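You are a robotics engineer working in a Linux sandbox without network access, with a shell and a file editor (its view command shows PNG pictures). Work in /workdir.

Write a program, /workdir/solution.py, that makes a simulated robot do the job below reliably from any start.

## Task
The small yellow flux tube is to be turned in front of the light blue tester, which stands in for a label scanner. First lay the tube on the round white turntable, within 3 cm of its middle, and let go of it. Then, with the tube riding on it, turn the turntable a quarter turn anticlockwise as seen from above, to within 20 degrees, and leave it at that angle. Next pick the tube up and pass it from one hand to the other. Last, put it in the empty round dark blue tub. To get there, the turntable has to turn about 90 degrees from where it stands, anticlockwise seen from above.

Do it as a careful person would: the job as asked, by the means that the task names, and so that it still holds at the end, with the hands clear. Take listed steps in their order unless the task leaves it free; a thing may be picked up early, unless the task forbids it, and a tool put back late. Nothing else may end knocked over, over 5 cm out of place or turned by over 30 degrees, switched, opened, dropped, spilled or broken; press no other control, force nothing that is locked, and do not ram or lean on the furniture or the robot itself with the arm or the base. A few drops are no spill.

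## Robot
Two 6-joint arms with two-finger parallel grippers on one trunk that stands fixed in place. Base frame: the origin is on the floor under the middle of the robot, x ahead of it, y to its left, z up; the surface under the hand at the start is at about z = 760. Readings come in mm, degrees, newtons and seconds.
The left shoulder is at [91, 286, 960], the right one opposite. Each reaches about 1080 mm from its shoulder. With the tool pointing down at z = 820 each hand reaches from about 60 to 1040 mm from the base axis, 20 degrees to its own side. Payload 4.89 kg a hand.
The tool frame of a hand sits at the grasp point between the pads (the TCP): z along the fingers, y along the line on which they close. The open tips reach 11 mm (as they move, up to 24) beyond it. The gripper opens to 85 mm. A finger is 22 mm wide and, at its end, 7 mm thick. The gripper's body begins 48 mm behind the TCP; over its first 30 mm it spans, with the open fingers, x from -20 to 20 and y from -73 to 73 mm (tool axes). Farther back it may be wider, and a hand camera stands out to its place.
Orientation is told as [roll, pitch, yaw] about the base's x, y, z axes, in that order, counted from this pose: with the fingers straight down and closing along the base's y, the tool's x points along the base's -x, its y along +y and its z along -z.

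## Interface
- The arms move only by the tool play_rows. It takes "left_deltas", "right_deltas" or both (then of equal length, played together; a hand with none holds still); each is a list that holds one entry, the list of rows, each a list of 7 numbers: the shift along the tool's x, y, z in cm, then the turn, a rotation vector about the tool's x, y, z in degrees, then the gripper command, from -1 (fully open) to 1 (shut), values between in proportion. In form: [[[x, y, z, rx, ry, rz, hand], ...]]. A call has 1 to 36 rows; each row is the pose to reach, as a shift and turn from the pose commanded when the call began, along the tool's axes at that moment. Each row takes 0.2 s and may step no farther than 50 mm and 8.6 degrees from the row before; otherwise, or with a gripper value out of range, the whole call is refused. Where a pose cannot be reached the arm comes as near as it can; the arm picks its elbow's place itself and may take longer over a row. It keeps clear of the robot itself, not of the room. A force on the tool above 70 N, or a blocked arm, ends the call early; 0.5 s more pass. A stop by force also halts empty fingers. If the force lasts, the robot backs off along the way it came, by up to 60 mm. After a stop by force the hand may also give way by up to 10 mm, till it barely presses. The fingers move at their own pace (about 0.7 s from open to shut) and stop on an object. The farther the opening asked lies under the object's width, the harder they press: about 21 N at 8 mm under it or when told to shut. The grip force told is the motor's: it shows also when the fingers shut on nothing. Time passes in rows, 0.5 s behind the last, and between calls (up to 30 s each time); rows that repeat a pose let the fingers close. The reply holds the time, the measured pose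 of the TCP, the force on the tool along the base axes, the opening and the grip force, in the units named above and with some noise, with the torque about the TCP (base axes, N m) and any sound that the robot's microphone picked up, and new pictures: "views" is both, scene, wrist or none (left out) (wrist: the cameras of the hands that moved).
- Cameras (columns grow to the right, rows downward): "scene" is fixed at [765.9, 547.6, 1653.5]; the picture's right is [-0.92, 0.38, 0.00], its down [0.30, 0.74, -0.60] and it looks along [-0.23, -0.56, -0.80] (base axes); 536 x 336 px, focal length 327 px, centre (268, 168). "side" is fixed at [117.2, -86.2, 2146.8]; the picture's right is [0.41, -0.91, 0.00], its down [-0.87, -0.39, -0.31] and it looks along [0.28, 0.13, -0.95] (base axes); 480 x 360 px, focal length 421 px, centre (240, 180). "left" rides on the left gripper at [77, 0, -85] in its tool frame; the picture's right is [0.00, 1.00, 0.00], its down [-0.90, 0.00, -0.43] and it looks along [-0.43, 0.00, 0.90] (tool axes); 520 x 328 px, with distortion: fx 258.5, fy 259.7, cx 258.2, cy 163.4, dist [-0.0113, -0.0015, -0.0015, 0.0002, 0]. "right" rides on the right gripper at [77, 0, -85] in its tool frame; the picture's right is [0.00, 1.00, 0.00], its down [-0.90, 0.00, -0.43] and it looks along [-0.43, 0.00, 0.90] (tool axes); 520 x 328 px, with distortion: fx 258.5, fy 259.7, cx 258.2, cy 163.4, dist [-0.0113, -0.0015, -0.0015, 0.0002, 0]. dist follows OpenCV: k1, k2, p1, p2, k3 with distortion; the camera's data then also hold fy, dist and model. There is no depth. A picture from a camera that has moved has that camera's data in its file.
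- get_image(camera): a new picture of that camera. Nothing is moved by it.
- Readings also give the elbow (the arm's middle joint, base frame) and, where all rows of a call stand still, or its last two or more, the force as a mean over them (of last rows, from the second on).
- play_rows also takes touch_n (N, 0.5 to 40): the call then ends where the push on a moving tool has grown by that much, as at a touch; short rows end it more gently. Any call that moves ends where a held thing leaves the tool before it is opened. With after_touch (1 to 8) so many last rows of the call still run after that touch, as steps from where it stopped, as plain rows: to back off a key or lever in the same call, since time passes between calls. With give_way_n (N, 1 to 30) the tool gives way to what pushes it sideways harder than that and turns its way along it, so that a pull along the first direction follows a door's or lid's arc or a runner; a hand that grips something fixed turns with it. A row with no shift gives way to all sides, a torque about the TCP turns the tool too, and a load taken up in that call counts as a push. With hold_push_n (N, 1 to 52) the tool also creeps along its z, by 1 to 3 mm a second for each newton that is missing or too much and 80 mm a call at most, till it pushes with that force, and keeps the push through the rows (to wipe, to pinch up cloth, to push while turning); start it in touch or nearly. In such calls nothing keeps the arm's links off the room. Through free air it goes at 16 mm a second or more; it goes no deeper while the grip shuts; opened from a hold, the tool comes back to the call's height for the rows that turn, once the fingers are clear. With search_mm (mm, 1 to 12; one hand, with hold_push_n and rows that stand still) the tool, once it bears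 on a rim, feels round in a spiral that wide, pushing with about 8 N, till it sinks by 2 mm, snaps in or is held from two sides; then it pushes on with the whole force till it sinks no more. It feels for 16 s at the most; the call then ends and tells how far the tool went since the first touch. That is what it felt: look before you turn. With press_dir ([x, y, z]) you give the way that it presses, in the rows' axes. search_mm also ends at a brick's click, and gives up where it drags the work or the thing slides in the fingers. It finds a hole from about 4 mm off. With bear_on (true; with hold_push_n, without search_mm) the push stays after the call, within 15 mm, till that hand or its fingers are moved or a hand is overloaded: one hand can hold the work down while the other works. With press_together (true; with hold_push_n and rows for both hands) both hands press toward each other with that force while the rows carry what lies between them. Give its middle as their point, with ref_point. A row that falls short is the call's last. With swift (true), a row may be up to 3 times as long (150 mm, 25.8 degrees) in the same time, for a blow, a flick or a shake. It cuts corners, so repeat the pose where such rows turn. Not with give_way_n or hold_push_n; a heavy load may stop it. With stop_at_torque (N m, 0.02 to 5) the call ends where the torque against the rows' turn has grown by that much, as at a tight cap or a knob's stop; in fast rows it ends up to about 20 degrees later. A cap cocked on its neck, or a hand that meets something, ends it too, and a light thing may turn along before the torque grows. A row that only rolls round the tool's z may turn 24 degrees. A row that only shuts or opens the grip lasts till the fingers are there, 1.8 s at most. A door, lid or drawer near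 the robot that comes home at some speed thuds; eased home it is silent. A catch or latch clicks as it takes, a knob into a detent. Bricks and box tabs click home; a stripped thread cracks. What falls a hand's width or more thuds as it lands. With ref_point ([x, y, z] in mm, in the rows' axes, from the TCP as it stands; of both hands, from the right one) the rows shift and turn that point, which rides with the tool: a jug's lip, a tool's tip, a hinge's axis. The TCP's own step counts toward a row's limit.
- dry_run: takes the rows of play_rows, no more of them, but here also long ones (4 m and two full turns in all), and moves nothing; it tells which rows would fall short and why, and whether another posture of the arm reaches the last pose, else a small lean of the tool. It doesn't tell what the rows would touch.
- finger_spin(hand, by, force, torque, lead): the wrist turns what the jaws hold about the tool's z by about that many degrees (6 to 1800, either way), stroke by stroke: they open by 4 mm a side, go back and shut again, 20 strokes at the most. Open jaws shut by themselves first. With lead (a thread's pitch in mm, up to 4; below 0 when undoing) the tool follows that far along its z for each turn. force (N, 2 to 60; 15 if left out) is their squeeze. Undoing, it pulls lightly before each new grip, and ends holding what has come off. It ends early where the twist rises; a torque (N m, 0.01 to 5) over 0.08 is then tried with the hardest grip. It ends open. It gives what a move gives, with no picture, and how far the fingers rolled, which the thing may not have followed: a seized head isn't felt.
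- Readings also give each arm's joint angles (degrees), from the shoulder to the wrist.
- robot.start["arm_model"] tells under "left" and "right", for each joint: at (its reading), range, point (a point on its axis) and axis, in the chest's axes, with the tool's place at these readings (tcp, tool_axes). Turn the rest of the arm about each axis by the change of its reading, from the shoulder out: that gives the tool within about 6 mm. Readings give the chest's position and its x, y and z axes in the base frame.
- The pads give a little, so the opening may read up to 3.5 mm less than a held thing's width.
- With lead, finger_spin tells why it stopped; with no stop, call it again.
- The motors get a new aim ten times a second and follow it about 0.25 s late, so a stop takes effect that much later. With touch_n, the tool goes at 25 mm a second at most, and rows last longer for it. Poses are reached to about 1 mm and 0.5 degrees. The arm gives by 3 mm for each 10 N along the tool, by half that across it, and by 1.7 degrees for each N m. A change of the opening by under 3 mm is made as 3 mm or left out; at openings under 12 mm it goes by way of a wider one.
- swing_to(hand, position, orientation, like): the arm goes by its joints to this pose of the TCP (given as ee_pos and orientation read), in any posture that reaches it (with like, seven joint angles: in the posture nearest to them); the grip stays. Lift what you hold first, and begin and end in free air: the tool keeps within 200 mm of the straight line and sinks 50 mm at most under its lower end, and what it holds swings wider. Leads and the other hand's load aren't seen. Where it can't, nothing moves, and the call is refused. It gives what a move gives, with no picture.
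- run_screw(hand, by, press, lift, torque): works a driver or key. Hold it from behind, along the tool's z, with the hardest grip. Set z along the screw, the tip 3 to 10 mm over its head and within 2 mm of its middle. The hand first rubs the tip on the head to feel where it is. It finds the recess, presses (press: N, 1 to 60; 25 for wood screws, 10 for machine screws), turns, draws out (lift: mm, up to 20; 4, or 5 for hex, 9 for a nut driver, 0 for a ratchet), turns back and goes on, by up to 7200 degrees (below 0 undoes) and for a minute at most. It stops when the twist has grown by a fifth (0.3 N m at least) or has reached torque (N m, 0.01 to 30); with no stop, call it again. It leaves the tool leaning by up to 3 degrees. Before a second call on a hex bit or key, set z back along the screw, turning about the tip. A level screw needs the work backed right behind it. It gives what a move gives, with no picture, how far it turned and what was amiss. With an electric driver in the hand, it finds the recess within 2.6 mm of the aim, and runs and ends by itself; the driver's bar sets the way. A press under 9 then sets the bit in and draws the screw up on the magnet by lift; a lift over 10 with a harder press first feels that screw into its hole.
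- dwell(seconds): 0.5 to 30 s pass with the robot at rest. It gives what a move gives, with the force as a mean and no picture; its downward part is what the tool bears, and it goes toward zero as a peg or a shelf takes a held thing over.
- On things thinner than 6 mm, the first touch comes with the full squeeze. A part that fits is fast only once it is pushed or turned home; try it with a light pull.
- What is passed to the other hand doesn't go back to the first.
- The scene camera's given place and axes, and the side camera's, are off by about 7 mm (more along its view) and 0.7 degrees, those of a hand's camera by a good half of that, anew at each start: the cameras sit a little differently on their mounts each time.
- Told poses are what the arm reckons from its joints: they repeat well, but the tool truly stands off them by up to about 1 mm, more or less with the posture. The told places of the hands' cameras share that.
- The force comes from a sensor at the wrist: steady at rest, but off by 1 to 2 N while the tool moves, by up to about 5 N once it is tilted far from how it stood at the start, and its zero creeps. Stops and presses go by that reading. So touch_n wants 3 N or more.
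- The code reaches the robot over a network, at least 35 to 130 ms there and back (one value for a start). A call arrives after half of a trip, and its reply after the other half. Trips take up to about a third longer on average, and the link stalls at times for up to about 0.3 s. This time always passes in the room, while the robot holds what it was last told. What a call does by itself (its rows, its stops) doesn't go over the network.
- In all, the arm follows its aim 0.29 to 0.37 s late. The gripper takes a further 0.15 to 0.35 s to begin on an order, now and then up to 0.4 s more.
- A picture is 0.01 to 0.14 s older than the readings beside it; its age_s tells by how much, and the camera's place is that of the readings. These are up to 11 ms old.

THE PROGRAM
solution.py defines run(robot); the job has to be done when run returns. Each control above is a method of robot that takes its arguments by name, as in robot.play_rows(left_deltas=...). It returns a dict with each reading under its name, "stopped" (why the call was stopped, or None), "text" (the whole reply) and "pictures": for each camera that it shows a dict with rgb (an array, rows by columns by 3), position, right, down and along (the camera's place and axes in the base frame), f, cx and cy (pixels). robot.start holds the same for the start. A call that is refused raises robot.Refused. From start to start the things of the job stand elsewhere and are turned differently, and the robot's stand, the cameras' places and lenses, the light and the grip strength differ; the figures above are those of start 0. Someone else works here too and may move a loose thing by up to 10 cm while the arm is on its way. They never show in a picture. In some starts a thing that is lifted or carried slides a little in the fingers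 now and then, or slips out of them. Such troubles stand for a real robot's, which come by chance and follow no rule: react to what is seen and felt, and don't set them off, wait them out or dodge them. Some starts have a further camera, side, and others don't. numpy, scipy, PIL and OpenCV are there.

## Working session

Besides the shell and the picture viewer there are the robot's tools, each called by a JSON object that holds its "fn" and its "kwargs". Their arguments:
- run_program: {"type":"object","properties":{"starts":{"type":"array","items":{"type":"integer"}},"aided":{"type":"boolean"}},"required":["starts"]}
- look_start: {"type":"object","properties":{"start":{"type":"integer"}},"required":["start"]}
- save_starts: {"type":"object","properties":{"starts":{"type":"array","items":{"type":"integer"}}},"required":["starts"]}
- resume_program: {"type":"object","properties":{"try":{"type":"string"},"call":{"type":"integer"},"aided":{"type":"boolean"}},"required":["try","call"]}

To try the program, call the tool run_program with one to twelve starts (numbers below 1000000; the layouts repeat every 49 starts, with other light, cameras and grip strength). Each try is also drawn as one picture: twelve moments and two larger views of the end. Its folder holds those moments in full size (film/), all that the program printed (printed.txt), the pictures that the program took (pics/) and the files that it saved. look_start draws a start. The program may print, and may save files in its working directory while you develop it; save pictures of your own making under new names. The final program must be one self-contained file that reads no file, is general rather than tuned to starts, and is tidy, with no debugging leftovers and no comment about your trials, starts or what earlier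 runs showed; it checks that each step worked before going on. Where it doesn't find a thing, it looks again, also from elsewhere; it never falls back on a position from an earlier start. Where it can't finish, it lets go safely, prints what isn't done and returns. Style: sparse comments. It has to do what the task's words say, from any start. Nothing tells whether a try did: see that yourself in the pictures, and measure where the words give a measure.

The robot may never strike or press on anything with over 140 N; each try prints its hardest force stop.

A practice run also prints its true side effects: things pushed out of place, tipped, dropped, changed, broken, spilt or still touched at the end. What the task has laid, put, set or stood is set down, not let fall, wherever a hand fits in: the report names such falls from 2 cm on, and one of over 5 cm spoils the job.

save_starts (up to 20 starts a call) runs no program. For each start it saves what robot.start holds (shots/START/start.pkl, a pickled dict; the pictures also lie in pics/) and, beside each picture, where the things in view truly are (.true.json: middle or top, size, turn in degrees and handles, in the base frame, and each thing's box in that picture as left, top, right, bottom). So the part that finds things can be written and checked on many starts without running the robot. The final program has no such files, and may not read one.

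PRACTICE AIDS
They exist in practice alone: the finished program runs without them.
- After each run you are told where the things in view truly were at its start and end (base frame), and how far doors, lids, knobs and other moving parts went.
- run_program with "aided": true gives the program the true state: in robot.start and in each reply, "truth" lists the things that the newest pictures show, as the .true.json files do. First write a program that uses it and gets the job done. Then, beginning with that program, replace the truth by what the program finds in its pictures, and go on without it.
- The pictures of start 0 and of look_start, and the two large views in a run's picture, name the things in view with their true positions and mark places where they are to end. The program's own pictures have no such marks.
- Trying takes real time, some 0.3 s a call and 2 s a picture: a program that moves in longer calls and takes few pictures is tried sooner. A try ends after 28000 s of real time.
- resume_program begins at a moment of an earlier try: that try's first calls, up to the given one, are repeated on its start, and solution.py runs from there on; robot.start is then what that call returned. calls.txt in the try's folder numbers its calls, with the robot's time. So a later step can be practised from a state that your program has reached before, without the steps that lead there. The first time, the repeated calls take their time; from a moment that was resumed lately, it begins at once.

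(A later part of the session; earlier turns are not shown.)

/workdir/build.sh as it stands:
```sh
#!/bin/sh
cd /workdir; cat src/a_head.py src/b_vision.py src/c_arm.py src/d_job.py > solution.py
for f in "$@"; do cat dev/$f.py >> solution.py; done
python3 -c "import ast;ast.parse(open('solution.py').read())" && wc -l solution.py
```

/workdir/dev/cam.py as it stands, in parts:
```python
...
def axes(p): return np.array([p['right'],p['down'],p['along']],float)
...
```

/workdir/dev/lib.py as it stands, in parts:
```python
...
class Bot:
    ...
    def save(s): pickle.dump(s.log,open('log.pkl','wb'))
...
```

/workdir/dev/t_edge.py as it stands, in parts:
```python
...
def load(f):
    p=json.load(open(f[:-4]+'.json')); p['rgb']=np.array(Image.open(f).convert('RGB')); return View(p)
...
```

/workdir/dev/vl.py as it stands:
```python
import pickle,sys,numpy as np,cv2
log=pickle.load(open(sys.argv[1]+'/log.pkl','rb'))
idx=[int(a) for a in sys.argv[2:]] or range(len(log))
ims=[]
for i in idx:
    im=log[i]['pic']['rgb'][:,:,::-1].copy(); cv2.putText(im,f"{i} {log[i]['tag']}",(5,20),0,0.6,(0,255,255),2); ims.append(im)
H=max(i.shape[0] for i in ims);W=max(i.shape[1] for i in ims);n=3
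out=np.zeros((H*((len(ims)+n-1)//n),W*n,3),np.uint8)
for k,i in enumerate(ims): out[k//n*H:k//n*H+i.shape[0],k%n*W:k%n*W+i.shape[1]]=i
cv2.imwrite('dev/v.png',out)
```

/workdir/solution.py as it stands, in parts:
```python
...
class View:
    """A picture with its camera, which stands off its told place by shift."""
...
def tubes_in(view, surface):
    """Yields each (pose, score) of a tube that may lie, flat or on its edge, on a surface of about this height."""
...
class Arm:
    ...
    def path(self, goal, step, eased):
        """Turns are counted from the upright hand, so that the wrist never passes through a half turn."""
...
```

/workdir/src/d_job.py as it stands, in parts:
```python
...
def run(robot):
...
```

```bash
cd /workdir && cat > dev/t_fp.py <<'E'
import sys;sys.path.insert(0,'.')
import pickle,numpy as np,glob
import solution as S
from multiprocessing import Pool
def one(f):
    out=[]; second=[]
    for i,e in enumerate(pickle.load(open(f,'rb'))):
        v=S.View(e['pic'])
        for z in (760,912):
            if v.eye[2]<z+50: continue
            found=sorted(S.tubes_in(v,z),key=lambda f:-f[1])
            for k,(p,s) in enumerate(found):
                if abs(p.axes[2,2])<0.7 and s>0.58: out.append((f.split('/')[1],i,e['cam'],z,k,round(float(s),2),p.place.round().astype(int).tolist()))
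            if len(found)>1: second.append(found[1][1])
    return out,second
fs=[f for f in sorted(glob.glob('runs/03[0-6]*/log.pkl'))]
with Pool(2) as p: r=p.map(one,fs)
print(len(fs))
for o,_ in r:
    for x in o: print(*x)
s=np.concatenate([x[1] for x in r]); print(len(s),np.sort(s)[-12:].round(2))
E
time timeout 570 python3 dev/t_fp.py | tail -70
```

```text
23
032_start218 15 right 912 0 0.72 [395, -80, 940]
032_start218 16 right 912 0 0.73 [395, -80, 940]
032_start242 21 right 912 0 0.73 [403, -104, 935]
032_start242 22 right 912 0 0.73 [404, -104, 935]
032_start254 19 right 912 0 0.67 [395, -102, 941]
032_start254 20 right 912 0 0.63 [402, -95, 907]
032_start260 15 right 912 0 0.77 [397, -141, 934]
032_start260 16 right 912 0 0.78 [397, -141, 933]
032_start265 17 right 912 0 0.58 [376, -49, 907]
032_start272 15 right 912 0 0.76 [407, -40, 937]
032_start272 16 right 912 0 0.78 [408, -40, 935]
032_start274 15 right 912 0 0.76 [349, -12, 935]
032_start274 16 right 912 0 0.7 [349, -12, 935]
032_start279 15 right 912 0 0.69 [379, -77, 932]
032_start279 16 right 912 0 0.69 [379, -77, 932]
033_start102 21 right 912 0 0.74 [428, -91, 938]
033_start102 22 right 912 0 0.75 [428, -91, 938]
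033_start102 24 right 760 0 0.91 [429, -90, 761]
033_start231 15 right 912 0 0.76 [403, -139, 931]
033_start231 16 right 912 0 0.76 [404, -139, 929]
033_start241 15 right 912 0 0.68 [360, -65, 938]
033_start241 16 right 912 0 0.66 [360, -65, 938]
033_start241 18 right 760 0 0.82 [377, -50, 776]
033_start273 15 right 912 0 0.79 [394, -43, 928]
033_start273 16 right 912 0 0.72 [396, -45, 923]
035_start1112 0 left 760 0 0.83 [891, 325, 765]
035_start1112 3 left 760 0 0.9 [884, 331, 768]
035_start1112 4 left 760 0 0.89 [887, 326, 767]
036_start300 12 left 760 0 0.92 [851, 279, 768]
036_start300 13 left 760 0 0.91 [853, 280, 770]
036_start304 16 left 760 0 0.92 [888, 399, 768]
036_start304 17 left 760 0 0.92 [889, 401, 768]
036_start304 22 left 760 0 0.92 [842, 350, 768]
036_start304 23 left 760 0 0.92 [841, 352, 769]
036_start307 24 left 760 0 0.91 [917, 367, 772]
036_start307 25 left 760 0 0.89 [915, 367, 773]
21 [0.32 0.32 0.35 0.36 0.38 0.39 0.4  0.42 0.43 0.49 0.52 0.57]
real	1m47.888s
user	3m22.133s
sys	0m2.931s
```

```bash
cd /workdir && timeout 570 python3 dev/t_init.py 2>&1 | head -12; cat inj.sh; ./inj.sh tub 5
```

```text
s plate tub tube dir | Ltube Lbright Lcast | Rtube Rbright Rcast Rtub side
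[[  0   1   1   0   0   0  79  80  -1  61  74   0   1]
 [  6   3   3   2   0  79  87  93   0  70  87   0   1]
 [215   9  11   8   1 100 105 105  57  85  97  32   1]
 [273  20  28  18   2 100 125 120 100 103 109  96   1]
 [279  25  37  27   4 100 139 125 100 111 115 100   1]]
[]
6 [[272, 79], [218, 83], [267, 84]] [[205, 135], [260, 136], [22, 139]]
7 [[265, 80], [29, 90], [262, 90]] [[254, 123], [10, 125], [220, 125]]
9 [[29, 61], [36, 66], [274, 66]] [[13, 109], [232, 110], [242, 111]]
10 [[240, 74], [236, 80], [247, 81]] [[222, 112], [273, 113], [279, 115]]
#!/bin/sh
cd /workdir; sed "s/\"PHASE\"/\"$1\"/; s/SEED/${2:-0}/" dev/inject.py > dev/inject_now.py; ./build.sh trace inject_now
917 solution.py
```

{"fn": "run_program", "kwargs": {"starts": [310,311,312,313,314,315]}}

```text
start 310: the program ran to its end; ended at 199 s after 90 calls; force stops 0; side effects: none; picture: runs/037_start310/film.png
truly, at the start (base frame, mm): yellow flux tube middle [795.0, 341.0, 767.0], turned -45.0 degrees; turntable plate top [792.0, 127.0, 912.0], turned -135.0 degrees; turntable middle [792.0, 127.0, 906.0], turned to 0.0 degrees (shut 0.0, open 360.0); dark blue tub middle [477.0, -67.0, 803.0], turned 119.0 degrees; red test probe middle [503.0, -219.0, 769.0], turned 135.0 degrees
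truly, at the end (base frame, mm): yellow flux tube middle [474.0, -72.0, 769.0], turned 4.0 degrees; turntable plate top [792.0, 127.0, 912.0], turned -49.0 degrees; turntable middle [792.0, 127.0, 906.0], turned to 86.1 degrees (shut 0.0, open 360.0); dark blue tub middle [477.0, -67.0, 803.0], turned 119.0 degrees; red test probe middle [503.0, -219.0, 769.0], turned 135.0 degrees; probe lead middle [683.0, -339.0, 764.0]; test voltage dial middle [792.0, -403.0, 820.0], turned to 0.0 degrees (shut 0.0, open 100.0); turntable base middle [792.0, 127.0, 895.0], turned -135.0 degrees
truly, parts that move: turntable turns from 0 (shut) to 360 (open) degrees: 0 at the start, 0 to 86.1 on the way, 86.1 at the end; test voltage dial turns from 0 (shut) to 100 (open) degrees: 0 at the start, 0 to 0 on the way, 0 at the end; coil tester power key slides from 0 (shut) to 2 (open) mm: -0 at the start, -0 to -0 on the way, -0 at the end; coil tester test key slides from 0 (shut) to 2 (open) mm: -0 at the start, -0 to -0 on the way, -0 at the end
INJECTED drop at [570. -19. 993.]
Trying again: the tube slipped out of the right hand.
Done: the turntable was turned by 86 degrees and the tube is in the tub.

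start 311: the program ran to its end; ended at 920 s after 350 calls; force stops 0; side effects: none; picture: runs/037_start311/film.png
truly, at the start (base frame, mm): yellow flux tube middle [812.0, 299.0, 767.0], turned -45.0 degrees; turntable plate top [757.0, 92.0, 912.0], turned -135.0 degrees; turntable middle [757.0, 92.0, 906.0], turned to 0.0 degrees (shut 0.0, open 360.0); dark blue tub middle [400.0, -113.0, 803.0], turned -145.0 degrees; turntable base middle [757.0, 92.0, 895.0], turned -135.0 degrees; unwound stator core middle [757.0, 92.0, 825.0], turned -135.0 degrees; red test probe middle [467.0, -254.0, 769.0], turned 135.0 degrees; earth lead middle [764.0, -217.0, 766.0]; coil tester test key middle [871.0, -118.0, 796.0], slid to -0.0 (shut 0.0, open 2.0); probe lead middle [648.0, -374.0, 764.0]; coil tester power key middle [905.0, -84.0, 796.0], slid to -0.0 (shut 0.0, open 2.0)
truly, at the end (base frame, mm): yellow flux tube middle [690.0, -10.0, 770.0], turned 134.0 degrees; turntable plate top [757.0, 92.0, 912.0], turned -45.0 degrees; turntable middle [757.0, 92.0, 906.0], turned to 89.7 degrees (shut 0.0, open 360.0); dark blue tub middle [400.0, -113.0, 803.0], turned -145.0 degrees; red test probe middle [467.0, -254.0, 769.0], turned 135.0 degrees; probe lead middle [648.0, -374.0, 764.0]; test voltage dial middle [757.0, -438.0, 820.0], turned to 0.0 degrees (shut 0.0, open 100.0); turntable base middle [757.0, 92.0, 895.0], turned -135.0 degrees
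truly, parts that move: turntable turns from 0 (shut) to 360 (open) degrees: 0 at the start, -0.1 to 89.7 on the way, 89.7 at the end; coil tester test key slides from 0 (shut) to 2 (open) mm: -0 at the start, -0 to -0 on the way, -0 at the end; coil tester power key slides from 0 (shut) to 2 (open) mm: -0 at the start, -0 to -0 on the way, -0 at the end; test voltage dial turns from 0 (shut) to 100 (open) degrees: 0 at the start, 0 to 0 on the way, 0 at the end; insulation tester power key slides from 0 (shut) to 2 (open) mm: -0 at the start, -0 to -0 on the way, -0 at the end; high voltage key slides from 0 (shut) to 2 (open) mm: -0 at the start, -0 to -0 on the way, -0 at the end
INJECTED drop at [ 634.   -6. 1000.]
Trying again: the tube slipped out of the right hand.
Trying again: the tube isn't seen at one place.
Trying again: something is in the way of the right hand.
Trying again: the tube isn't seen at one place.
Trying again: the tube isn't seen at one place.
Trying again: the tube isn't seen at one place.
Trying again: the tube isn't seen at one place.
Not done: put the tube in the tub (the tube isn't seen at one place).

start 312: the program ran to its end; ended at 205 s after 99 calls; force stops 0; side effects: none; picture: runs/037_start312/film.png
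truly, at the start (base frame, mm): yellow flux tube middle [950.0, 278.0, 767.0], turned -45.0 degrees; turntable plate top [827.0, 92.0, 912.0], turned -135.0 degrees; turntable middle [827.0, 92.0, 906.0], turned to 0.0 degrees (shut 0.0, open 360.0); dark blue tub middle [431.0, -78.0, 803.0], turned 160.0 degrees; red test probe middle [538.0, -254.0, 769.0], turned 135.0 degrees; earth lead middle [835.0, -217.0, 766.0]; probe lead middle [718.0, -374.0, 764.0]; unwound stator core middle [827.0, 92.0, 825.0], turned -135.0 degrees
truly, at the end (base frame, mm): yellow flux tube middle [426.0, -76.0, 771.0], turned -5.0 degrees; turntable plate top [827.0, 92.0, 912.0], turned -45.0 degrees; turntable middle [827.0, 92.0, 906.0], turned to 89.6 degrees (shut 0.0, open 360.0); dark blue tub middle [431.0, -78.0, 803.0], turned 160.0 degrees; red test probe middle [538.0, -254.0, 769.0], turned 135.0 degrees; probe lead middle [718.0, -374.0, 764.0]
truly, parts that move: turntable turns from 0 (shut) to 360 (open) degrees: 0 at the start, 0 to 89.6 on the way, 89.6 at the end; coil tester power key slides from 0 (shut) to 2 (open) mm: -0 at the start, -0 to -0 on the way, -0 at the end; coil tester test key slides from 0 (shut) to 2 (open) mm: -0 at the start, -0 to -0 on the way, -0 at the end
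Trying again: the tube slipped out of the left hand.
INJECTED drop at [ 782.   41. 1005.]
Trying again: the tube slipped out of the right hand.
Done: the turntable was turned by 89 degrees and the tube is in the tub.

start 313: the program ran to its end; ended at 232 s after 100 calls; force stops 0; side effects: none; picture: runs/037_start313/film.png
truly, at the start (base frame, mm): yellow flux tube middle [839.0, 300.0, 767.0], turned -45.0 degrees; turntable plate top [721.0, 127.0, 912.0], turned -135.0 degrees; turntable middle [721.0, 127.0, 906.0], turned to 0.0 degrees (shut 0.0, open 360.0); dark blue tub middle [380.0, -57.0, 803.0], turned 25.0 degrees; red test probe middle [432.0, -219.0, 769.0], turned 135.0 degrees; unwound stator core middle [721.0, 127.0, 825.0], turned -135.0 degrees; earth lead middle [729.0, -182.0, 766.0]; coil tester test key middle [836.0, -83.0, 796.0], slid to -0.0 (shut 0.0, open 2.0); probe lead middle [612.0, -339.0, 764.0]; coil tester power key middle [869.0, -49.0, 796.0], slid to -0.0 (shut 0.0, open 2.0); test voltage dial middle [721.0, -403.0, 820.0], turned to 0.0 degrees (shut 0.0, open 100.0)
truly, at the end (base frame, mm): yellow flux tube middle [651.0, 37.0, 765.0], turned 132.0 degrees; turntable plate top [721.0, 127.0, 912.0], turned -47.0 degrees; turntable middle [721.0, 127.0, 906.0], turned to 88.2 degrees (shut 0.0, open 360.0); dark blue tub middle [380.0, -57.0, 803.0], turned 25.0 degrees; red test probe middle [432.0, -219.0, 769.0], turned 135.0 degrees; probe lead middle [612.0, -339.0, 764.0]; test voltage dial middle [721.0, -403.0, 820.0], turned to 0.0 degrees (shut 0.0, open 100.0); turntable base middle [721.0, 127.0, 895.0], turned -135.0 degrees; high voltage key middle [767.0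, -371.0, 797.0], slid to -0.0 (shut 0.0, open 2.0); unwound stator core middle [721.0, 127.0, 825.0], turned -135.0 degrees; insulation tester power key middle [795.0, -343.0, 797.0], slid to -0.0 (shut 0.0, open 2.0); earth lead middle [729.0, -182.0, 766.0]
truly, parts that move: turntable turns from 0 (shut) to 360 (open) degrees: 0 at the start, -0.2 to 88.2 on the way, 88.2 at the end; coil tester test key slides from 0 (shut) to 2 (open) mm: -0 at the start, -0 to -0 on the way, -0 at the end; coil tester power key slides from 0 (shut) to 2 (open) mm: -0 at the start, -0 to -0 on the way, -0 at the end; test voltage dial turns from 0 (shut) to 100 (open) degrees: 0 at the start, 0 to 0 on the way, 0 at the end; high voltage key slides from 0 (shut) to 2 (open) mm: -0 at the start, -0 to -0 on the way, -0 at the end; insulation tester power key slides from 0 (shut) to 2 (open) mm: -0 at the start, -0 to -0 on the way, -0 at the end
INJECTED drop at [ 622.   48. 1002.]
Trying again: the tube slipped out of the right hand.
Trying again: something is in the way of the right hand.
Trying again: the hand has no room at the tube.
Trying again: the hand has no room at the tube.
Trying again: the hand has no room at the tube.
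Trying again: the hand has no room at the tube.
Trying again: the hand has no room at the tube.
Not done: put the tube in the tub (the hand has no room at the tube).

start 314: the program ran to its end; ended at 225 s after 99 calls; force stops 0; side effects: none; picture: runs/037_start314/film.png
truly, at the start (base frame, mm): yellow flux tube middle [732.0, 409.0, 767.0], turned -45.0 degrees; turntable plate top [721.0, 127.0, 912.0], turned -135.0 degrees; turntable middle [721.0, 127.0, 906.0], turned to 0.0 degrees (shut 0.0, open 360.0); dark blue tub middle [383.0, -49.0, 803.0], turned -48.0 degrees; red test probe middle [432.0, -219.0, 769.0], turned 135.0 degrees; unwound stator core middle [721.0, 127.0, 825.0], turned -135.0 degrees
truly, at the end (base frame, mm): yellow flux tube middle [386.0, -49.0, 771.0], turned -165.0 degrees; turntable plate top [721.0, 127.0, 912.0], turned -46.0 degrees; turntable middle [721.0, 127.0, 906.0], turned to 88.8 degrees (shut 0.0, open 360.0); dark blue tub middle [383.0, -49.0, 803.0], turned -48.0 degrees; red test probe middle [432.0, -219.0, 769.0], turned 135.0 degrees; probe lead middle [612.0, -339.0, 764.0]; test voltage dial middle [721.0, -403.0, 820.0], turned to 0.0 degrees (shut 0.0, open 100.0); turntable base middle [721.0, 127.0, 895.0], turned -135.0 degrees; high voltage key middle [767.0, -371.0, 797.0], slid to -0.0 (shut 0.0, open 2.0); unwound stator core middle [721.0, 127.0, 825.0], turned -135.0 degrees; insulation tester power key middle [795.0, -343.0, 797.0], slid to -0.0 (shut 0.0, open 2.0); earth lead middle [729.0, -182.0, 766.0]
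truly, parts that move: turntable turns from 0 (shut) to 360 (open) degrees: 0 at the start, -0.1 to 88.8 on the way, 88.8 at the end; test voltage dial turns from 0 (shut) to 100 (open) degrees: 0 at the start, 0 to 0 on the way, 0 at the end; high voltage key slides from 0 (shut) to 2 (open) mm: -0 at the start, -0 to -0 on the way, -0 at the end; coil tester power key slides from 0 (shut) to 2 (open) mm: -0 at the start, -0 to -0 on the way, -0 at the end; coil tester test key slides from 0 (shut) to 2 (open) mm: -0 at the start, -0 to -0 on the way, -0 at the end; insulation tester power key slides from 0 (shut) to 2 (open) mm: -0 at the start, -0 to -0 on the way, -0 at the end
Trying again: the left hand missed the tube.
INJECTED drop at [504.   3. 997.]
Trying again: the tube slipped out of the right hand.
Done: the turntable was turned by 89 degrees and the tube is in the tub.

start 315: the program ran to its end; ended at 223 s after 97 calls; force stops 0; side effects: none; picture: runs/037_start315/film.png
truly, at the start (base frame, mm): yellow flux tube middle [851.0, 319.0, 767.0], turned -45.0 degrees; turntable plate top [757.0, 92.0, 912.0], turned -135.0 degrees; turntable middle [757.0, 92.0, 906.0], turned to 0.0 degrees (shut 0.0, open 360.0); dark blue tub middle [368.0, -80.0, 803.0], turned -11.0 degrees; unwound stator core middle [757.0, 92.0, 825.0], turned -135.0 degrees; red test probe middle [467.0, -254.0, 769.0], turned 135.0 degrees; earth lead middle [764.0, -217.0, 766.0]; coil tester test key middle [871.0, -118.0, 796.0], slid to -0.0 (shut 0.0, open 2.0); probe lead middle [648.0, -374.0, 764.0]; coil tester power key middle [905.0, -84.0, 796.0], slid to -0.0 (shut 0.0, open 2.0)
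truly, at the end (base frame, mm): yellow flux tube middle [366.0, -87.0, 771.0], turned 167.0 degrees; turntable plate top [757.0, 92.0, 912.0], turned -45.0 degrees; turntable middle [757.0, 92.0, 906.0], turned to 89.6 degrees (shut 0.0, open 360.0); dark blue tub middle [369.0, -80.0, 803.0], turned -11.0 degrees; red test probe middle [467.0, -254.0, 769.0], turned 135.0 degrees; probe lead middle [648.0, -374.0, 764.0]; test voltage dial middle [757.0, -438.0, 820.0], turned to 0.0 degrees (shut 0.0, open 100.0); turntable base middle [757.0, 92.0, 895.0], turned -135.0 degrees
truly, parts that move: turntable turns from 0 (shut) to 360 (open) degrees: 0 at the start, 0 to 89.6 on the way, 89.6 at the end; coil tester test key slides from 0 (shut) to 2 (open) mm: -0 at the start, -0 to -0 on the way, -0 at the end; coil tester power key slides from 0 (shut) to 2 (open) mm: -0 at the start, -0 to -0 on the way, -0 at the end; test voltage dial turns from 0 (shut) to 100 (open) degrees: 0 at the start, 0 to 0 on the way, 0 at the end; insulation tester power key slides from 0 (shut) to 2 (open) mm: -0 at the start, -0 to -0 on the way, -0 at the end; high voltage key slides from 0 (shut) to 2 (open) mm: -0 at the start, -0 to -0 on the way, -0 at the end
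Trying again: the left hand missed the tube.
INJECTED drop at [435. -65. 992.]
Trying again: the tube slipped out of the right hand.
Done: the turntable was turned by 89 degrees and the tube is in the tub.
```

```bash
cd /workdir && grep -n -A42 "slipped out of the right" runs/037_start311/out.txt | grep -E "pic|best|!!" | cut -c1-150 | head -30; python3 - <<'E'
import re
L=open('/workdir/runs/037_start311/out.txt').read().split('slipped out of the right')[1]
idx=[int(m.group(1)) for m in re.finditer(r'\[pic (\d+) call \d+\] right',L)][:6]
import subprocess; subprocess.run(['python3','dev/vl.py','runs/037_start311',*map(str,idx)])
E
```

```text
90:move right P[397.8,-132.8,990.0][180,0,180] !! Trouble('the tube slipped out of the right hand')
93-  [pic 15 call 61] right 
94-  best [0.94, 0.07, 0.94, 0.09] least 0.3 -> P[401.4,-118.9,756.8][0,0,0]
97-  [pic 16 call 63] right 
98-  best [0.66] least 0.75 -> None
100-  [pic 17 call 65] scene 
101-  [pic 18 call 66] side 
103-  [pic 19 call 68] right 
104-  best [0.86] least 0.75 -> P[688.6,-3.9,763.4][-95,1,125]
107-  [pic 20 call 72] right 
108-  best [0.74, 0.2] least 0.7 -> P[691.8,-0.3,761.6][65,3,135]
112-  [pic 21 call 77] right 
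113-  best [0.62] least 0.7 -> None
116-  [pic 22 call 80] right 
117-  best [0.73] least 0.75 -> None
119-  [pic 23 call 82] scene 
120-  [pic 24 call 83] side 
122-  [pic 25 call 85] right 
123-  best [0.76] least 0.75 -> P[689.2,-4.2,763.2][-99,0,125]
126-  [pic 26 call 89] right 
127-  best [0.71, 0.21] least 0.7 -> P[692.5,-1.3,762.2][65,3,134]
131-  [pic 27 call 94] right 
132-  best [0.65] least 0.7 -> None
```

View /workdir/dev/v.png

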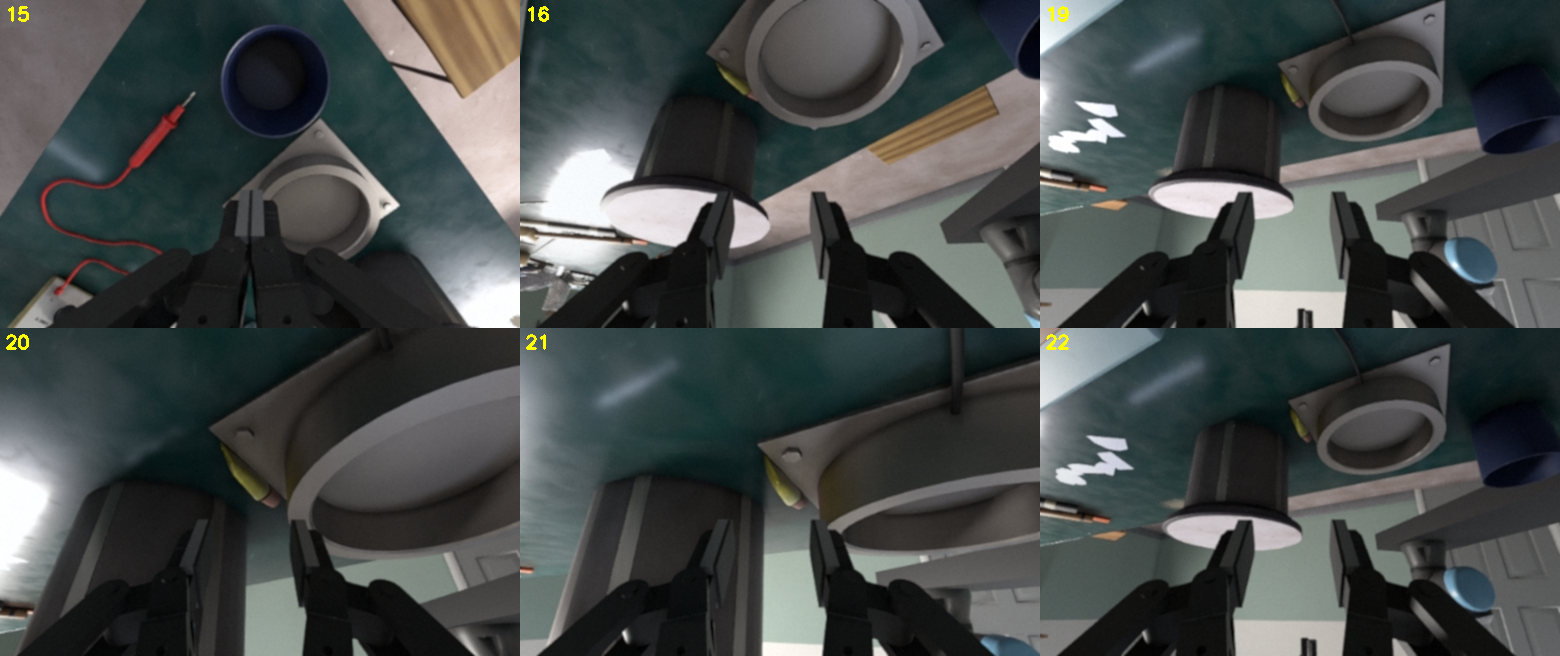

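```bash
cd /workdir && ./build.sh && awk 'length>120{print FILENAME": "FNR": "length}' solution.py; md5sum solution.py && cp solution.py dev/final_candidate.py && grep -c "_out\|INJECT" solution.py
```

```text
834 solution.py
171ad0a7818233520461751fb7425ead  solution.py
0
```

{"fn": "run_program", "kwargs": {"starts": [2115,2116,2117,2118,2119,2120,2121,2122,2123,2124,2125,2126]}}

```text
start 2115: the program ran to its end; ended at 181 s after 82 calls; force stops 0; side effects: none; picture: runs/038_start2115/film.png
truly, at the start (base frame, mm): yellow flux tube middle [778.0, 324.0, 767.0], turned -45.0 degrees; turntable plate top [721.0, 127.0, 912.0], turned -135.0 degrees; turntable middle [721.0, 127.0, 906.0], turned to 0.0 degrees (shut 0.0, open 360.0); dark blue tub middle [358.0, -92.0, 803.0], turned -145.0 degrees; unwound stator core middle [721.0, 127.0, 825.0], turned -135.0 degrees; red test probe middle [432.0, -219.0, 769.0], turned 135.0 degrees; earth lead middle [729.0, -182.0, 766.0]; coil tester test key middle [836.0, -83.0, 796.0], slid to -0.0 (shut 0.0, open 2.0); coil tester power key middle [869.0, -49.0, 796.0], slid to -0.0 (shut 0.0, open 2.0); probe lead middle [612.0, -339.0, 764.0]
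truly, at the end (base frame, mm): yellow flux tube middle [358.0, -85.0, 769.0], turned 169.0 degrees; turntable plate top [721.0, 127.0, 912.0], turned -48.0 degrees; turntable middle [721.0, 127.0, 906.0], turned to 87.0 degrees (shut 0.0, open 360.0); dark blue tub middle [358.0, -92.0, 803.0], turned -145.0 degrees; red test probe middle [432.0, -219.0, 769.0], turned 135.0 degrees; probe lead middle [612.0, -339.0, 764.0]; test voltage dial middle [721.0, -403.0, 820.0], turned to 0.0 degrees (shut 0.0, open 100.0); turntable base middle [721.0, 127.0, 895.0], turned -135.0 degrees; high voltage key middle [767.0, -371.0, 797.0], slid to -0.0 (shut 0.0, open 2.0); unwound stator core middle [721.0, 127.0, 825.0], turned -135.0 degrees; insulation tester power key middle [795.0, -343.0, 797.0], slid to -0.0 (shut 0.0, open 2.0); earth lead middle [729.0, -182.0, 766.0]
truly, parts that move: turntable turns from 0 (shut) to 360 (open) degrees: 0 at the start, -0.1 to 87 on the way, 87 at the end; coil tester test key slides from 0 (shut) to 2 (open) mm: -0 at the start, -0 to -0 on the way, -0 at the end; coil tester power key slides from 0 (shut) to 2 (open) mm: -0 at the start, -0 to -0 on the way, -0 at the end; test voltage dial turns from 0 (shut) to 100 (open) degrees: 0 at the start, 0 to 0 on the way, 0 at the end; high voltage key slides from 0 (shut) to 2 (open) mm: -0 at the start, -0 to -0 on the way, -0 at the end; insulation tester power key slides from 0 (shut) to 2 (open) mm: -0 at the start, -0 to -0 on the way, -0 at the end
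Trying again: the left hand missed the tube.
Done: the turntable was turned by 87 degrees and the tube is in the tub.

start 2116: the program ran to its end; ended at 192 s after 87 calls; force stops 0; side effects: none; picture: runs/038_start2116/film.png
truly, at the start (base frame, mm): yellow flux tube middle [859.0, 295.0, 767.0], turned -45.0 degrees; turntable plate top [792.0, 57.0, 912.0], turned -135.0 degrees; turntable middle [792.0, 57.0, 906.0], turned to 0.0 degrees (shut 0.0, open 360.0); dark blue tub middle [407.0, -105.0, 803.0], turned 23.0 degrees; red test probe middle [503.0, -290.0, 769.0], turned 135.0 degrees; unwound stator core middle [792.0, 57.0, 825.0], turned -135.0 degrees; earth lead middle [800.0, -252.0, 766.0]
truly, at the end (base frame, mm): yellow flux tube middle [406.0, -106.0, 769.0], turned 156.0 degrees; turntable plate top [792.0, 57.0, 912.0], turned -47.0 degrees; turntable middle [792.0, 57.0, 906.0], turned to 87.9 degrees (shut 0.0, open 360.0); dark blue tub middle [407.0, -105.0, 803.0], turned 23.0 degrees; red test probe middle [503.0, -290.0, 769.0], turned 135.0 degrees; probe lead middle [683.0, -409.0, 764.0]
truly, parts that move: turntable turns from 0 (shut) to 360 (open) degrees: 0 at the start, 0 to 87.9 on the way, 87.9 at the end; coil tester power key slides from 0 (shut) to 2 (open) mm: -0 at the start, -0 to -0 on the way, -0 at the end; coil tester test key slides from 0 (shut) to 2 (open) mm: -0 at the start, -0 to -0 on the way, -0 at the end
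Trying again: the left hand missed the tube.
Done: the turntable was turned by 88 degrees and the tube is in the tub.

start 2117: the program ran to its end; ended at 154 s after 70 calls; force stops 0; side effects: none; picture: runs/038_start2117/film.png
truly, at the start (base frame, mm): yellow flux tube middle [752.0, 381.0, 767.0], turned -45.0 degrees; turntable plate top [757.0, 163.0, 912.0], turned -135.0 degrees; turntable middle [757.0, 163.0, 906.0], turned to 0.0 degrees (shut 0.0, open 360.0); dark blue tub middle [351.0, -14.0, 803.0], turned -71.0 degrees; red test probe middle [467.0, -184.0, 769.0], turned 135.0 degrees; unwound stator core middle [757.0, 163.0, 825.0], turned -135.0 degrees
truly, at the end (base frame, mm): yellow flux tube middle [351.0, -9.0, 769.0], turned 178.0 degrees; turntable plate top [757.0, 163.0, 912.0], turned -46.0 degrees; turntable middle [757.0, 163.0, 906.0], turned to 88.8 degrees (shut 0.0, open 360.0); dark blue tub middle [351.0, -14.0, 803.0], turned -71.0 degrees; red test probe middle [467.0, -184.0, 769.0], turned 135.0 degrees; probe lead middle [648.0, -304.0, 764.0]; turntable base middle [757.0, 163.0, 895.0], turned -135.0 degrees; test voltage dial middle [757.0, -368.0, 820.0], turned to 0.0 degrees (shut 0.0, open 100.0); unwound stator core middle [757.0, 163.0, 825.0], turned -135.0 degrees
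truly, parts that move: turntable turns from 0 (shut) to 360 (open) degrees: 0 at the start, -0.1 to 88.8 on the way, 88.8 at the end; test voltage dial turns from 0 (shut) to 100 (open) degrees: 0 at the start, 0 to 0 on the way, 0 at the end; coil tester power key slides from 0 (shut) to 2 (open) mm: -0 at the start, -0 to -0 on the way, -0 at the end; coil tester test key slides from 0 (shut) to 2 (open) mm: -0 at the start, -0 to -0 on the way, -0 at the end
Done: the turntable was turned by 89 degrees and the tube is in the tub.

start 2118: the program ran to its end; ended at 207 s after 97 calls; force stops 0; side effects: none; picture: runs/038_start2118/film.png
truly, at the start (base frame, mm): yellow flux tube middle [805.0, 260.0, 767.0], turned -45.0 degrees; turntable plate top [757.0, 92.0, 912.0], turned -135.0 degrees; turntable middle [757.0, 92.0, 906.0], turned to 0.0 degrees (shut 0.0, open 360.0); dark blue tub middle [375.0, -115.0, 803.0], turned 100.0 degrees; red test probe middle [467.0, -254.0, 769.0], turned 135.0 degrees; unwound stator core middle [757.0, 92.0, 825.0], turned -135.0 degrees; earth lead middle [764.0, -217.0, 766.0]
truly, at the end (base frame, mm): yellow flux tube middle [370.0, -126.0, 769.0], turned 167.0 degrees; turntable plate top [757.0, 92.0, 912.0], turned -50.0 degrees; turntable middle [757.0, 92.0, 906.0], turned to 85.2 degrees (shut 0.0, open 360.0); dark blue tub middle [376.0, -115.0, 803.0], turned 100.0 degrees; red test probe middle [467.0, -254.0, 769.0], turned 135.0 degrees; probe lead middle [648.0, -374.0, 764.0]; test voltage dial middle [757.0, -438.0, 820.0], turned to 0.0 degrees (shut 0.0, open 100.0); turntable base middle [757.0, 92.0, 895.0], turned -135.0 degrees
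truly, parts that move: turntable turns from 0 (shut) to 360 (open) degrees: 0 at the start, -0.1 to 85.2 on the way, 85.2 at the end; test voltage dial turns from 0 (shut) to 100 (open) degrees: 0 at the start, 0 to 0 on the way, 0 at the end; coil tester power key slides from 0 (shut) to 2 (open) mm: -0 at the start, -0 to -0 on the way, -0 at the end; coil tester test key slides from 0 (shut) to 2 (open) mm: -0 at the start, -0 to -0 on the way, -0 at the end
Trying again: the tube slipped out of the left hand.
Trying again: the tube slipped out of the left hand.
Done: the turntable was turned by 86 degrees and the tube is in the tub.

start 2119: the program ran to its end; ended at 141 s after 70 calls; force stops 0; side effects: none; picture: runs/038_start2119/film.png
truly, at the start (base frame, mm): yellow flux tube middle [915.0, 252.0, 767.0], turned -45.0 degrees; turntable plate top [792.0, 57.0, 912.0], turned -135.0 degrees; turntable middle [792.0, 57.0, 906.0], turned to 0.0 degrees (shut 0.0, open 360.0); dark blue tub middle [424.0, -99.0, 803.0], turned 152.0 degrees; red test probe middle [503.0, -290.0, 769.0], turned 135.0 degrees; unwound stator core middle [792.0, 57.0, 825.0], turned -135.0 degrees; earth lead middle [800.0, -252.0, 766.0]; probe lead middle [683.0, -409.0, 764.0]; coil tester test key middle [906.0, -154.0, 796.0], slid to -0.0 (shut 0.0, open 2.0)
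truly, at the end (base frame, mm): yellow flux tube middle [418.0, -86.0, 769.0], turned -159.0 degrees; turntable plate top [792.0, 57.0, 912.0], turned -46.0 degrees; turntable middle [792.0, 57.0, 906.0], turned to 89.0 degrees (shut 0.0, open 360.0); dark blue tub middle [425.0, -99.0, 803.0], turned 151.0 degrees; red test probe middle [503.0, -290.0, 769.0], turned 135.0 degrees; probe lead middle [683.0, -409.0, 764.0]
truly, parts that move: turntable turns from 0 (shut) to 360 (open) degrees: 0 at the start, -0.1 to 89 on the way, 89 at the end; coil tester test key slides from 0 (shut) to 2 (open) mm: -0 at the start, -0 to -0 on the way, -0 at the end; coil tester power key slides from 0 (shut) to 2 (open) mm: -0 at the start, -0 to -0 on the way, -0 at the end
Done: the turntable was turned by 89 degrees and the tube is in the tub.

start 2120: the program ran to its end; ended at 186 s after 82 calls; force stops 0; side effects: none; picture: runs/038_start2120/film.png
truly, at the start (base frame, mm): yellow flux tube middle [815.0, 356.0, 767.0], turned -45.0 degrees; turntable plate top [792.0, 127.0, 912.0], turned -135.0 degrees; turntable middle [792.0, 127.0, 906.0], turned to 0.0 degrees (shut 0.0, open 360.0); dark blue tub middle [407.0, -93.0, 803.0], turned -76.0 degrees; red test probe middle [503.0, -219.0, 769.0], turned 135.0 degrees; earth lead middle [800.0, -182.0, 766.0]; turntable base middle [792.0, 127.0, 895.0], turned -135.0 degrees; probe lead middle [683.0, -339.0, 764.0]; test voltage dial middle [792.0, -403.0, 820.0], turned to 0.0 degrees (shut 0.0, open 100.0); coil tester test key middle [906.0, -83.0, 796.0], slid to -0.0 (shut 0.0, open 2.0); unwound stator core middle [792.0, 127.0, 825.0], turned -135.0 degrees; coil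 tester power key middle [940.0, -49.0, 796.0], slid to -0.0 (shut 0.0, open 2.0)
truly, at the end (base frame, mm): yellow flux tube middle [404.0, -80.0, 769.0], turned -167.0 degrees; turntable plate top [792.0, 127.0, 912.0], turned -49.0 degrees; turntable middle [792.0, 127.0, 906.0], turned to 85.7 degrees (shut 0.0, open 360.0); dark blue tub middle [408.0, -93.0, 803.0], turned -76.0 degrees; red test probe middle [503.0, -219.0, 769.0], turned 135.0 degrees; probe lead middle [683.0, -339.0, 764.0]; test voltage dial middle [792.0, -403.0, 820.0], turned to 0.0 degrees (shut 0.0, open 100.0); turntable base middle [792.0, 127.0, 895.0], turned -135.0 degrees
truly, parts that move: turntable turns from 0 (shut) to 360 (open) degrees: 0 at the start, -0.1 to 85.7 on the way, 85.7 at the end; test voltage dial turns from 0 (shut) to 100 (open) degrees: 0 at the start, 0 to 0 on the way, 0 at the end; coil tester test key slides from 0 (shut) to 2 (open) mm: -0 at the start, -0 to -0 on the way, -0 at the end; coil tester power key slides from 0 (shut) to 2 (open) mm: -0 at the start, -0 to -0 on the way, -0 at the end
Trying again: the left hand missed the tube.
Done: the turntable was turned by 85 degrees and the tube is in the tub.

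start 2121: the program ran to its end; ended at 144 s after 70 calls; force stops 0; side effects: none; picture: runs/038_start2121/film.png
truly, at the start (base frame, mm): yellow flux tube middle [771.0, 347.0, 767.0], turned -45.0 degrees; turntable plate top [757.0, 92.0, 912.0], turned -135.0 degrees; turntable middle [757.0, 92.0, 906.0], turned to 0.0 degrees (shut 0.0, open 360.0); dark blue tub middle [414.0, -79.0, 803.0], turned -136.0 degrees; red test probe middle [467.0, -254.0, 769.0], turned 135.0 degrees
truly, at the end (base frame, mm): yellow flux tube middle [414.0, -74.0, 769.0], turned 159.0 degrees; turntable plate top [757.0, 92.0, 912.0], turned -50.0 degrees; turntable middle [757.0, 92.0, 906.0], turned to 84.9 degrees (shut 0.0, open 360.0); dark blue tub middle [415.0, -79.0, 803.0], turned -136.0 degrees; red test probe middle [467.0, -254.0, 769.0], turned 135.0 degrees; probe lead middle [648.0, -374.0, 764.0]; test voltage dial middle [757.0, -439.0, 820.0], turned to 0.0 degrees (shut 0.0, open 100.0); turntable base middle [757.0, 92.0, 895.0], turned -135.0 degrees
truly, parts that move: turntable turns from 0 (shut) to 360 (open) degrees: 0 at the start, -0.1 to 84.9 on the way, 84.9 at the end; test voltage dial turns from 0 (shut) to 100 (open) degrees: 0 at the start, 0 to 0 on the way, 0 at the end; coil tester power key slides from 0 (shut) to 2 (open) mm: -0 at the start, -0 to -0 on the way, -0 at the end; coil tester test key slides from 0 (shut) to 2 (open) mm: -0 at the start, -0 to -0 on the way, -0 at the end
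Done: the turntable was turned by 84 degrees and the tube is in the tub.

start 2122: the program ran to its end; ended at 179 s after 82 calls; force stops 0; side effects: none; picture: runs/038_start2122/film.png
truly, at the start (base frame, mm): yellow flux tube middle [926.0, 219.0, 767.0], turned -45.0 degrees; turntable plate top [792.0, 57.0, 912.0], turned -135.0 degrees; turntable middle [792.0, 57.0, 906.0], turned to 0.0 degrees (shut 0.0, open 360.0); dark blue tub middle [390.0, -141.0, 803.0], turned -104.0 degrees; red test probe middle [503.0, -290.0, 769.0], turned 135.0 degrees; earth lead middle [800.0, -252.0, 766.0]; probe lead middle [683.0, -409.0, 764.0]; test voltage dial middle [792.0, -474.0, 820.0], turned to 0.0 degrees (shut 0.0, open 100.0); coil tester test key middle [906.0, -154.0, 796.0], slid to -0.0 (shut 0.0, open 2.0); high voltage key middle [838.0, -441.0, 797.0], slid to -0.0 (shut 0.0, open 2.0); unwound stator core middle [792.0, 57.0, 825.0], turned -135.0 degrees; coil tester power key middle [940.0, -120.0, 796.0], slid to -0.0 (shut 0.0, open 2.0)
truly, at the end (base frame, mm): yellow flux tube middle [386.0, -127.0, 769.0], turned -168.0 degrees; turntable plate top [792.0, 57.0, 912.0], turned -47.0 degrees; turntable middle [792.0, 57.0, 906.0], turned to 88.1 degrees (shut 0.0, open 360.0); dark blue tub middle [391.0, -141.0, 803.0], turned -104.0 degrees; red test probe middle [503.0, -290.0, 769.0], turned 135.0 degrees; probe lead middle [683.0, -409.0, 764.0]
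truly, parts that move: turntable turns from 0 (shut) to 360 (open) degrees: 0 at the start, -0.1 to 88.1 on the way, 88.1 at the end; test voltage dial turns from 0 (shut) to 100 (open) degrees: 0 at the start, 0 to 0 on the way, 0 at the end; coil tester test key slides from 0 (shut) to 2 (open) mm: -0 at the start, -0 to -0 on the way, -0 at the end; high voltage key slides from 0 (shut) to 2 (open) mm: -0 at the start, -0 to -0 on the way, -0 at the end; coil tester power key slides from 0 (shut) to 2 (open) mm: -0 at the start, -0 to -0 on the way, -0 at the end
Trying again: the left hand missed the tube.
Done: the turntable was turned by 88 degrees and the tube is in the tub.

start 2123: the program ran to its end; ended at 145 s after 71 calls; force stops 0; side effects: none; picture: runs/038_start2123/film.png
truly, at the start (base frame, mm): yellow flux tube middle [795.0, 341.0, 767.0], turned -45.0 degrees; turntable plate top [792.0, 127.0, 912.0], turned -135.0 degrees; turntable middle [792.0, 127.0, 906.0], turned to 0.0 degrees (shut 0.0, open 360.0); dark blue tub middle [477.0, -67.0, 803.0], turned 119.0 degrees; red test probe middle [503.0, -219.0, 769.0], turned 135.0 degrees; turntable base middle [792.0, 127.0, 895.0], turned -135.0 degrees; unwound stator core middle [792.0, 127.0, 825.0], turned -135.0 degrees; earth lead middle [800.0, -182.0, 766.0]; probe lead middle [683.0, -339.0, 764.0]; coil tester test key middle [906.0, -83.0, 796.0], slid to -0.0 (shut 0.0, open 2.0)
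truly, at the end (base frame, mm): yellow flux tube middle [480.0, -57.0, 771.0], turned 168.0 degrees; turntable plate top [792.0, 127.0, 912.0], turned -49.0 degrees; turntable middle [792.0, 127.0, 906.0], turned to 85.7 degrees (shut 0.0, open 360.0); dark blue tub middle [478.0, -67.0, 803.0], turned 119.0 degrees; red test probe middle [503.0, -219.0, 769.0], turned 135.0 degrees; probe lead middle [683.0, -339.0, 764.0]; test voltage dial middle [792.0, -403.0, 820.0], turned to 0.0 degrees (shut 0.0, open 100.0); turntable base middle [792.0, 127.0, 895.0], turned -135.0 degrees
truly, parts that move: turntable turns from 0 (shut) to 360 (open) degrees: 0 at the start, -0.1 to 85.7 on the way, 85.7 at the end; coil tester test key slides from 0 (shut) to 2 (open) mm: -0 at the start, -0 to -0 on the way, -0 at the end; test voltage dial turns from 0 (shut) to 100 (open) degrees: 0 at the start, 0 to 0 on the way, 0 at the end; coil tester power key slides from 0 (shut) to 2 (open) mm: -0 at the start, -0 to -0 on the way, -0 at the end
Done: the turntable was turned by 85 degrees and the tube is in the tub.

start 2124: the program ran to its end; ended at 145 s after 71 calls; force stops 0; side effects: none; picture: runs/038_start2124/film.png
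truly, at the start (base frame, mm): yellow flux tube middle [812.0, 299.0, 767.0], turned -45.0 degrees; turntable plate top [757.0, 92.0, 912.0], turned -135.0 degrees; turntable middle [757.0, 92.0, 906.0], turned to 0.0 degrees (shut 0.0, open 360.0); dark blue tub middle [400.0, -113.0, 803.0], turned -145.0 degrees; unwound stator core middle [757.0, 92.0, 825.0], turned -135.0 degrees; red test probe middle [467.0, -254.0, 769.0], turned 135.0 degrees
truly, at the end (base frame, mm): yellow flux tube middle [395.0, -108.0, 769.0], turned 175.0 degrees; turntable plate top [757.0, 92.0, 912.0], turned -47.0 degrees; turntable middle [757.0, 92.0, 906.0], turned to 87.7 degrees (shut 0.0, open 360.0); dark blue tub middle [401.0, -113.0, 803.0], turned -145.0 degrees; red test probe middle [467.0, -254.0, 769.0], turned 135.0 degrees; probe lead middle [648.0, -374.0, 764.0]; test voltage dial middle [757.0, -438.0, 820.0], turned to 0.0 degrees (shut 0.0, open 100.0); turntable base middle [757.0, 92.0, 895.0], turned -135.0 degrees
truly, parts that move: turntable turns from 0 (shut) to 360 (open) degrees: 0 at the start, -0.1 to 87.7 on the way, 87.7 at the end; test voltage dial turns from 0 (shut) to 100 (open) degrees: 0 at the start, 0 to 0 on the way, 0 at the end; coil tester power key slides from 0 (shut) to 2 (open) mm: -0 at the start, -0 to -0 on the way, -0 at the end; coil tester test key slides from 0 (shut) to 2 (open) mm: -0 at the start, -0 to -0 on the way, -0 at the end
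Done: the turntable was turned by 87 degrees and the tube is in the tub.

start 2125: the program ran to its end; ended at 151 s after 70 calls; force stops 0; side effects: none; picture: runs/038_start2125/film.png
truly, at the start (base frame, mm): yellow flux tube middle [950.0, 278.0, 767.0], turned -45.0 degrees; turntable plate top [827.0, 92.0, 912.0], turned -135.0 degrees; turntable middle [827.0, 92.0, 906.0], turned to 0.0 degrees (shut 0.0, open 360.0); dark blue tub middle [431.0, -78.0, 803.0], turned 160.0 degrees; red test probe middle [538.0, -254.0, 769.0], turned 135.0 degrees; turntable base middle [827.0, 92.0, 895.0], turned -135.0 degrees; unwound stator core middle [827.0, 92.0, 825.0], turned -135.0 degrees; earth lead middle [835.0, -217.0, 766.0]
truly, at the end (base frame, mm): yellow flux tube middle [428.0, -70.0, 769.0], turned -171.0 degrees; turntable plate top [827.0, 92.0, 912.0], turned -45.0 degrees; turntable middle [827.0, 92.0, 906.0], turned to 89.6 degrees (shut 0.0, open 360.0); dark blue tub middle [432.0, -78.0, 803.0], turned 160.0 degrees; red test probe middle [538.0, -254.0, 769.0], turned 135.0 degrees; probe lead middle [719.0, -374.0, 764.0]
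truly, parts that move: turntable turns from 0 (shut) to 360 (open) degrees: 0 at the start, 0 to 89.6 on the way, 89.6 at the end; coil tester power key slides from 0 (shut) to 2 (open) mm: -0 at the start, -0 to -0 on the way, -0 at the end; coil tester test key slides from 0 (shut) to 2 (open) mm: -0 at the start, -0 to -0 on the way, -0 at the end
Done: the turntable was turned by 90 degrees and the tube is in the tub.

start 2126: the program ran to its end; ended at 280 s after 137 calls; force stops 0; side effects: none; picture: runs/038_start2126/film.png
truly, at the start (base frame, mm): yellow flux tube middle [839.0, 300.0, 767.0], turned -45.0 degrees; turntable plate top [721.0, 127.0, 912.0], turned -135.0 degrees; turntable middle [721.0, 127.0, 906.0], turned to 0.0 degrees (shut 0.0, open 360.0); dark blue tub middle [380.0, -57.0, 803.0], turned 25.0 degrees; turntable base middle [721.0, 127.0, 895.0], turned -135.0 degrees; unwound stator core middle [721.0, 127.0, 825.0], turned -135.0 degrees; red test probe middle [432.0, -219.0, 769.0], turned 135.0 degrees
truly, at the end (base frame, mm): yellow flux tube middle [377.0, -49.0, 769.0], turned 171.0 degrees; turntable plate top [721.0, 127.0, 912.0], turned -46.0 degrees; turntable middle [721.0, 127.0, 906.0], turned to 88.6 degrees (shut 0.0, open 360.0); dark blue tub middle [380.0, -57.0, 803.0], turned 25.0 degrees; red test probe middle [432.0, -219.0, 769.0], turned 135.0 degrees; probe lead middle [612.0, -339.0, 764.0]; test voltage dial middle [721.0, -403.0, 820.0], turned to 0.0 degrees (shut 0.0, open 100.0); turntable base middle [721.0, 127.0, 895.0], turned -135.0 degrees; high voltage key middle [767.0, -371.0, 797.0], slid to -0.0 (shut 0.0, open 2.0); unwound stator core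 middle [721.0, 127.0, 825.0], turned -135.0 degrees; insulation tester power key middle [795.0, -343.0, 797.0], slid to -0.0 (shut 0.0, open 2.0); earth lead middle [729.0, -182.0, 766.0]
truly, parts that move: turntable turns from 0 (shut) to 360 (open) degrees: 0 at the start, -0.1 to 88.6 on the way, 88.6 at the end; test voltage dial turns from 0 (shut) to 100 (open) degrees: 0 at the start, 0 to 0 on the way, 0 at the end; high voltage key slides from 0 (shut) to 2 (open) mm: -0 at the start, -0 to -0 on the way, -0 at the end; coil tester power key slides from 0 (shut) to 2 (open) mm: -0 at the start, -0 to -0 on the way, -0 at the end; coil tester test key slides from 0 (shut) to 2 (open) mm: -0 at the start, -0 to -0 on the way, -0 at the end; insulation tester power key slides from 0 (shut) to 2 (open) mm: -0 at the start, -0 to -0 on the way, -0 at the end
Trying again: the tube slipped out of the left hand.
Trying again: the tube slipped out of the left hand.
Trying again: the tube slipped out of the left hand.
Trying again: the tube slipped out of the left hand.
Trying again: the tube slipped out of the left hand.
Done: the turntable was turned by 88 degrees and the tube is in the tub.
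```

```bash
cd /workdir && ls runs/038_start2126/pics/*_left.png | xargs -n1 basename | tr '\n' ' '; python3 - <<'E'
from PIL import Image, ImageDraw
import glob, json
fs=sorted(glob.glob('runs/038_start2126/pics/*_left.png'))[4:24]
W,H=390,246
m=Image.new('RGB',(W*4,H*5))
for i,f in enumerate(fs):
    j=json.load(open(f[:-4]+'.json'))
    im=Image.open(f).convert('RGB').resize((W,H)); ImageDraw.Draw(im).text((4,4),f.split('/')[-1]+' '+str([round(x) for x in j['position']]),fill=(255,255,0)); m.paste(im,(i%4*W,i//4*H))
m.save('dev/v.png')
E
sed -n 14,95p runs/038_start2126/calls.txt | awk '{printf "%s:%s:%s ", $1,$2,substr($4,1,1)}'
```

```text
000_left.png 004_left.png 007_left.png 010_left.png 012_left.png 017_left.png 023_left.png 029_left.png 034_left.png 040_left.png 048_left.png 052_left.png 058_left.png 066_left.png 070_left.png 076_left.png 082_left.png 086_left.png 092_left.png 098_left.png 102_left.png 108_left.png 111_left.png 112_left.png 121_left.png 130_left.png 132_left.png 135_left.png 140_left.png 144_left.png 147_left.png 14:38.5:p 15:39.9:p 16:41.7:p 17:41.7:g 18:44.0:p 19:45.1:d 20:47.0:p 21:48.4:p 22:48.5:g 23:50.3:p 24:57.1:p 25:57.1:g 26:60.1:p 27:64.1:p 28:65.5:p 29:67.3:p 30:67.3:g 31:69.2:p 32:70.5:d 33:72.4:p 34:73.8:p 35:75.2:p 36:75.3:g 37:77.1:p 38:84.0:p 39:84.1:g 40:87.0:p 41:90.9:p 42:92.3:p 43:94.0:p 44:94.1:g 45:96.0:p 46:97.0:d 47:99.0:p 48:100.4:p 49:101.8:p 50:101.8:g 51:103.6:p 52:110.5:p 53:110.6:g 54:113.6:p 55:117.5:p 56:118.9:p 57:120.7:p 58:120.8:g 59:123.0:p 60:124.0:d 61:126.0:p 62:127.4:p 63:127.5:g 64:129.5:p 65:136.3:p 66:136.4:g 67:139.4:p 68:143.3:p 69:144.7:p 70:146.2:p 71:146.3:g 72:148.2:p 73:149.3:d 74:151.3:p 75:152.7:p 76:152.7:g 77:154.6:p 78:161.5:p 79:161.6:g 80:164.6:p 81:168.5:p 82:169.9:p 83:171.6:p 84:171.7:g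 85:174.3:p 86:176.9:p 87:177.0:g 88:177.4:g 89:180.9:p 90:184.1:p 91:185.2:d 92:186.9:p 93:188.3:p 94:192.6:p 95:192.7:g 
```

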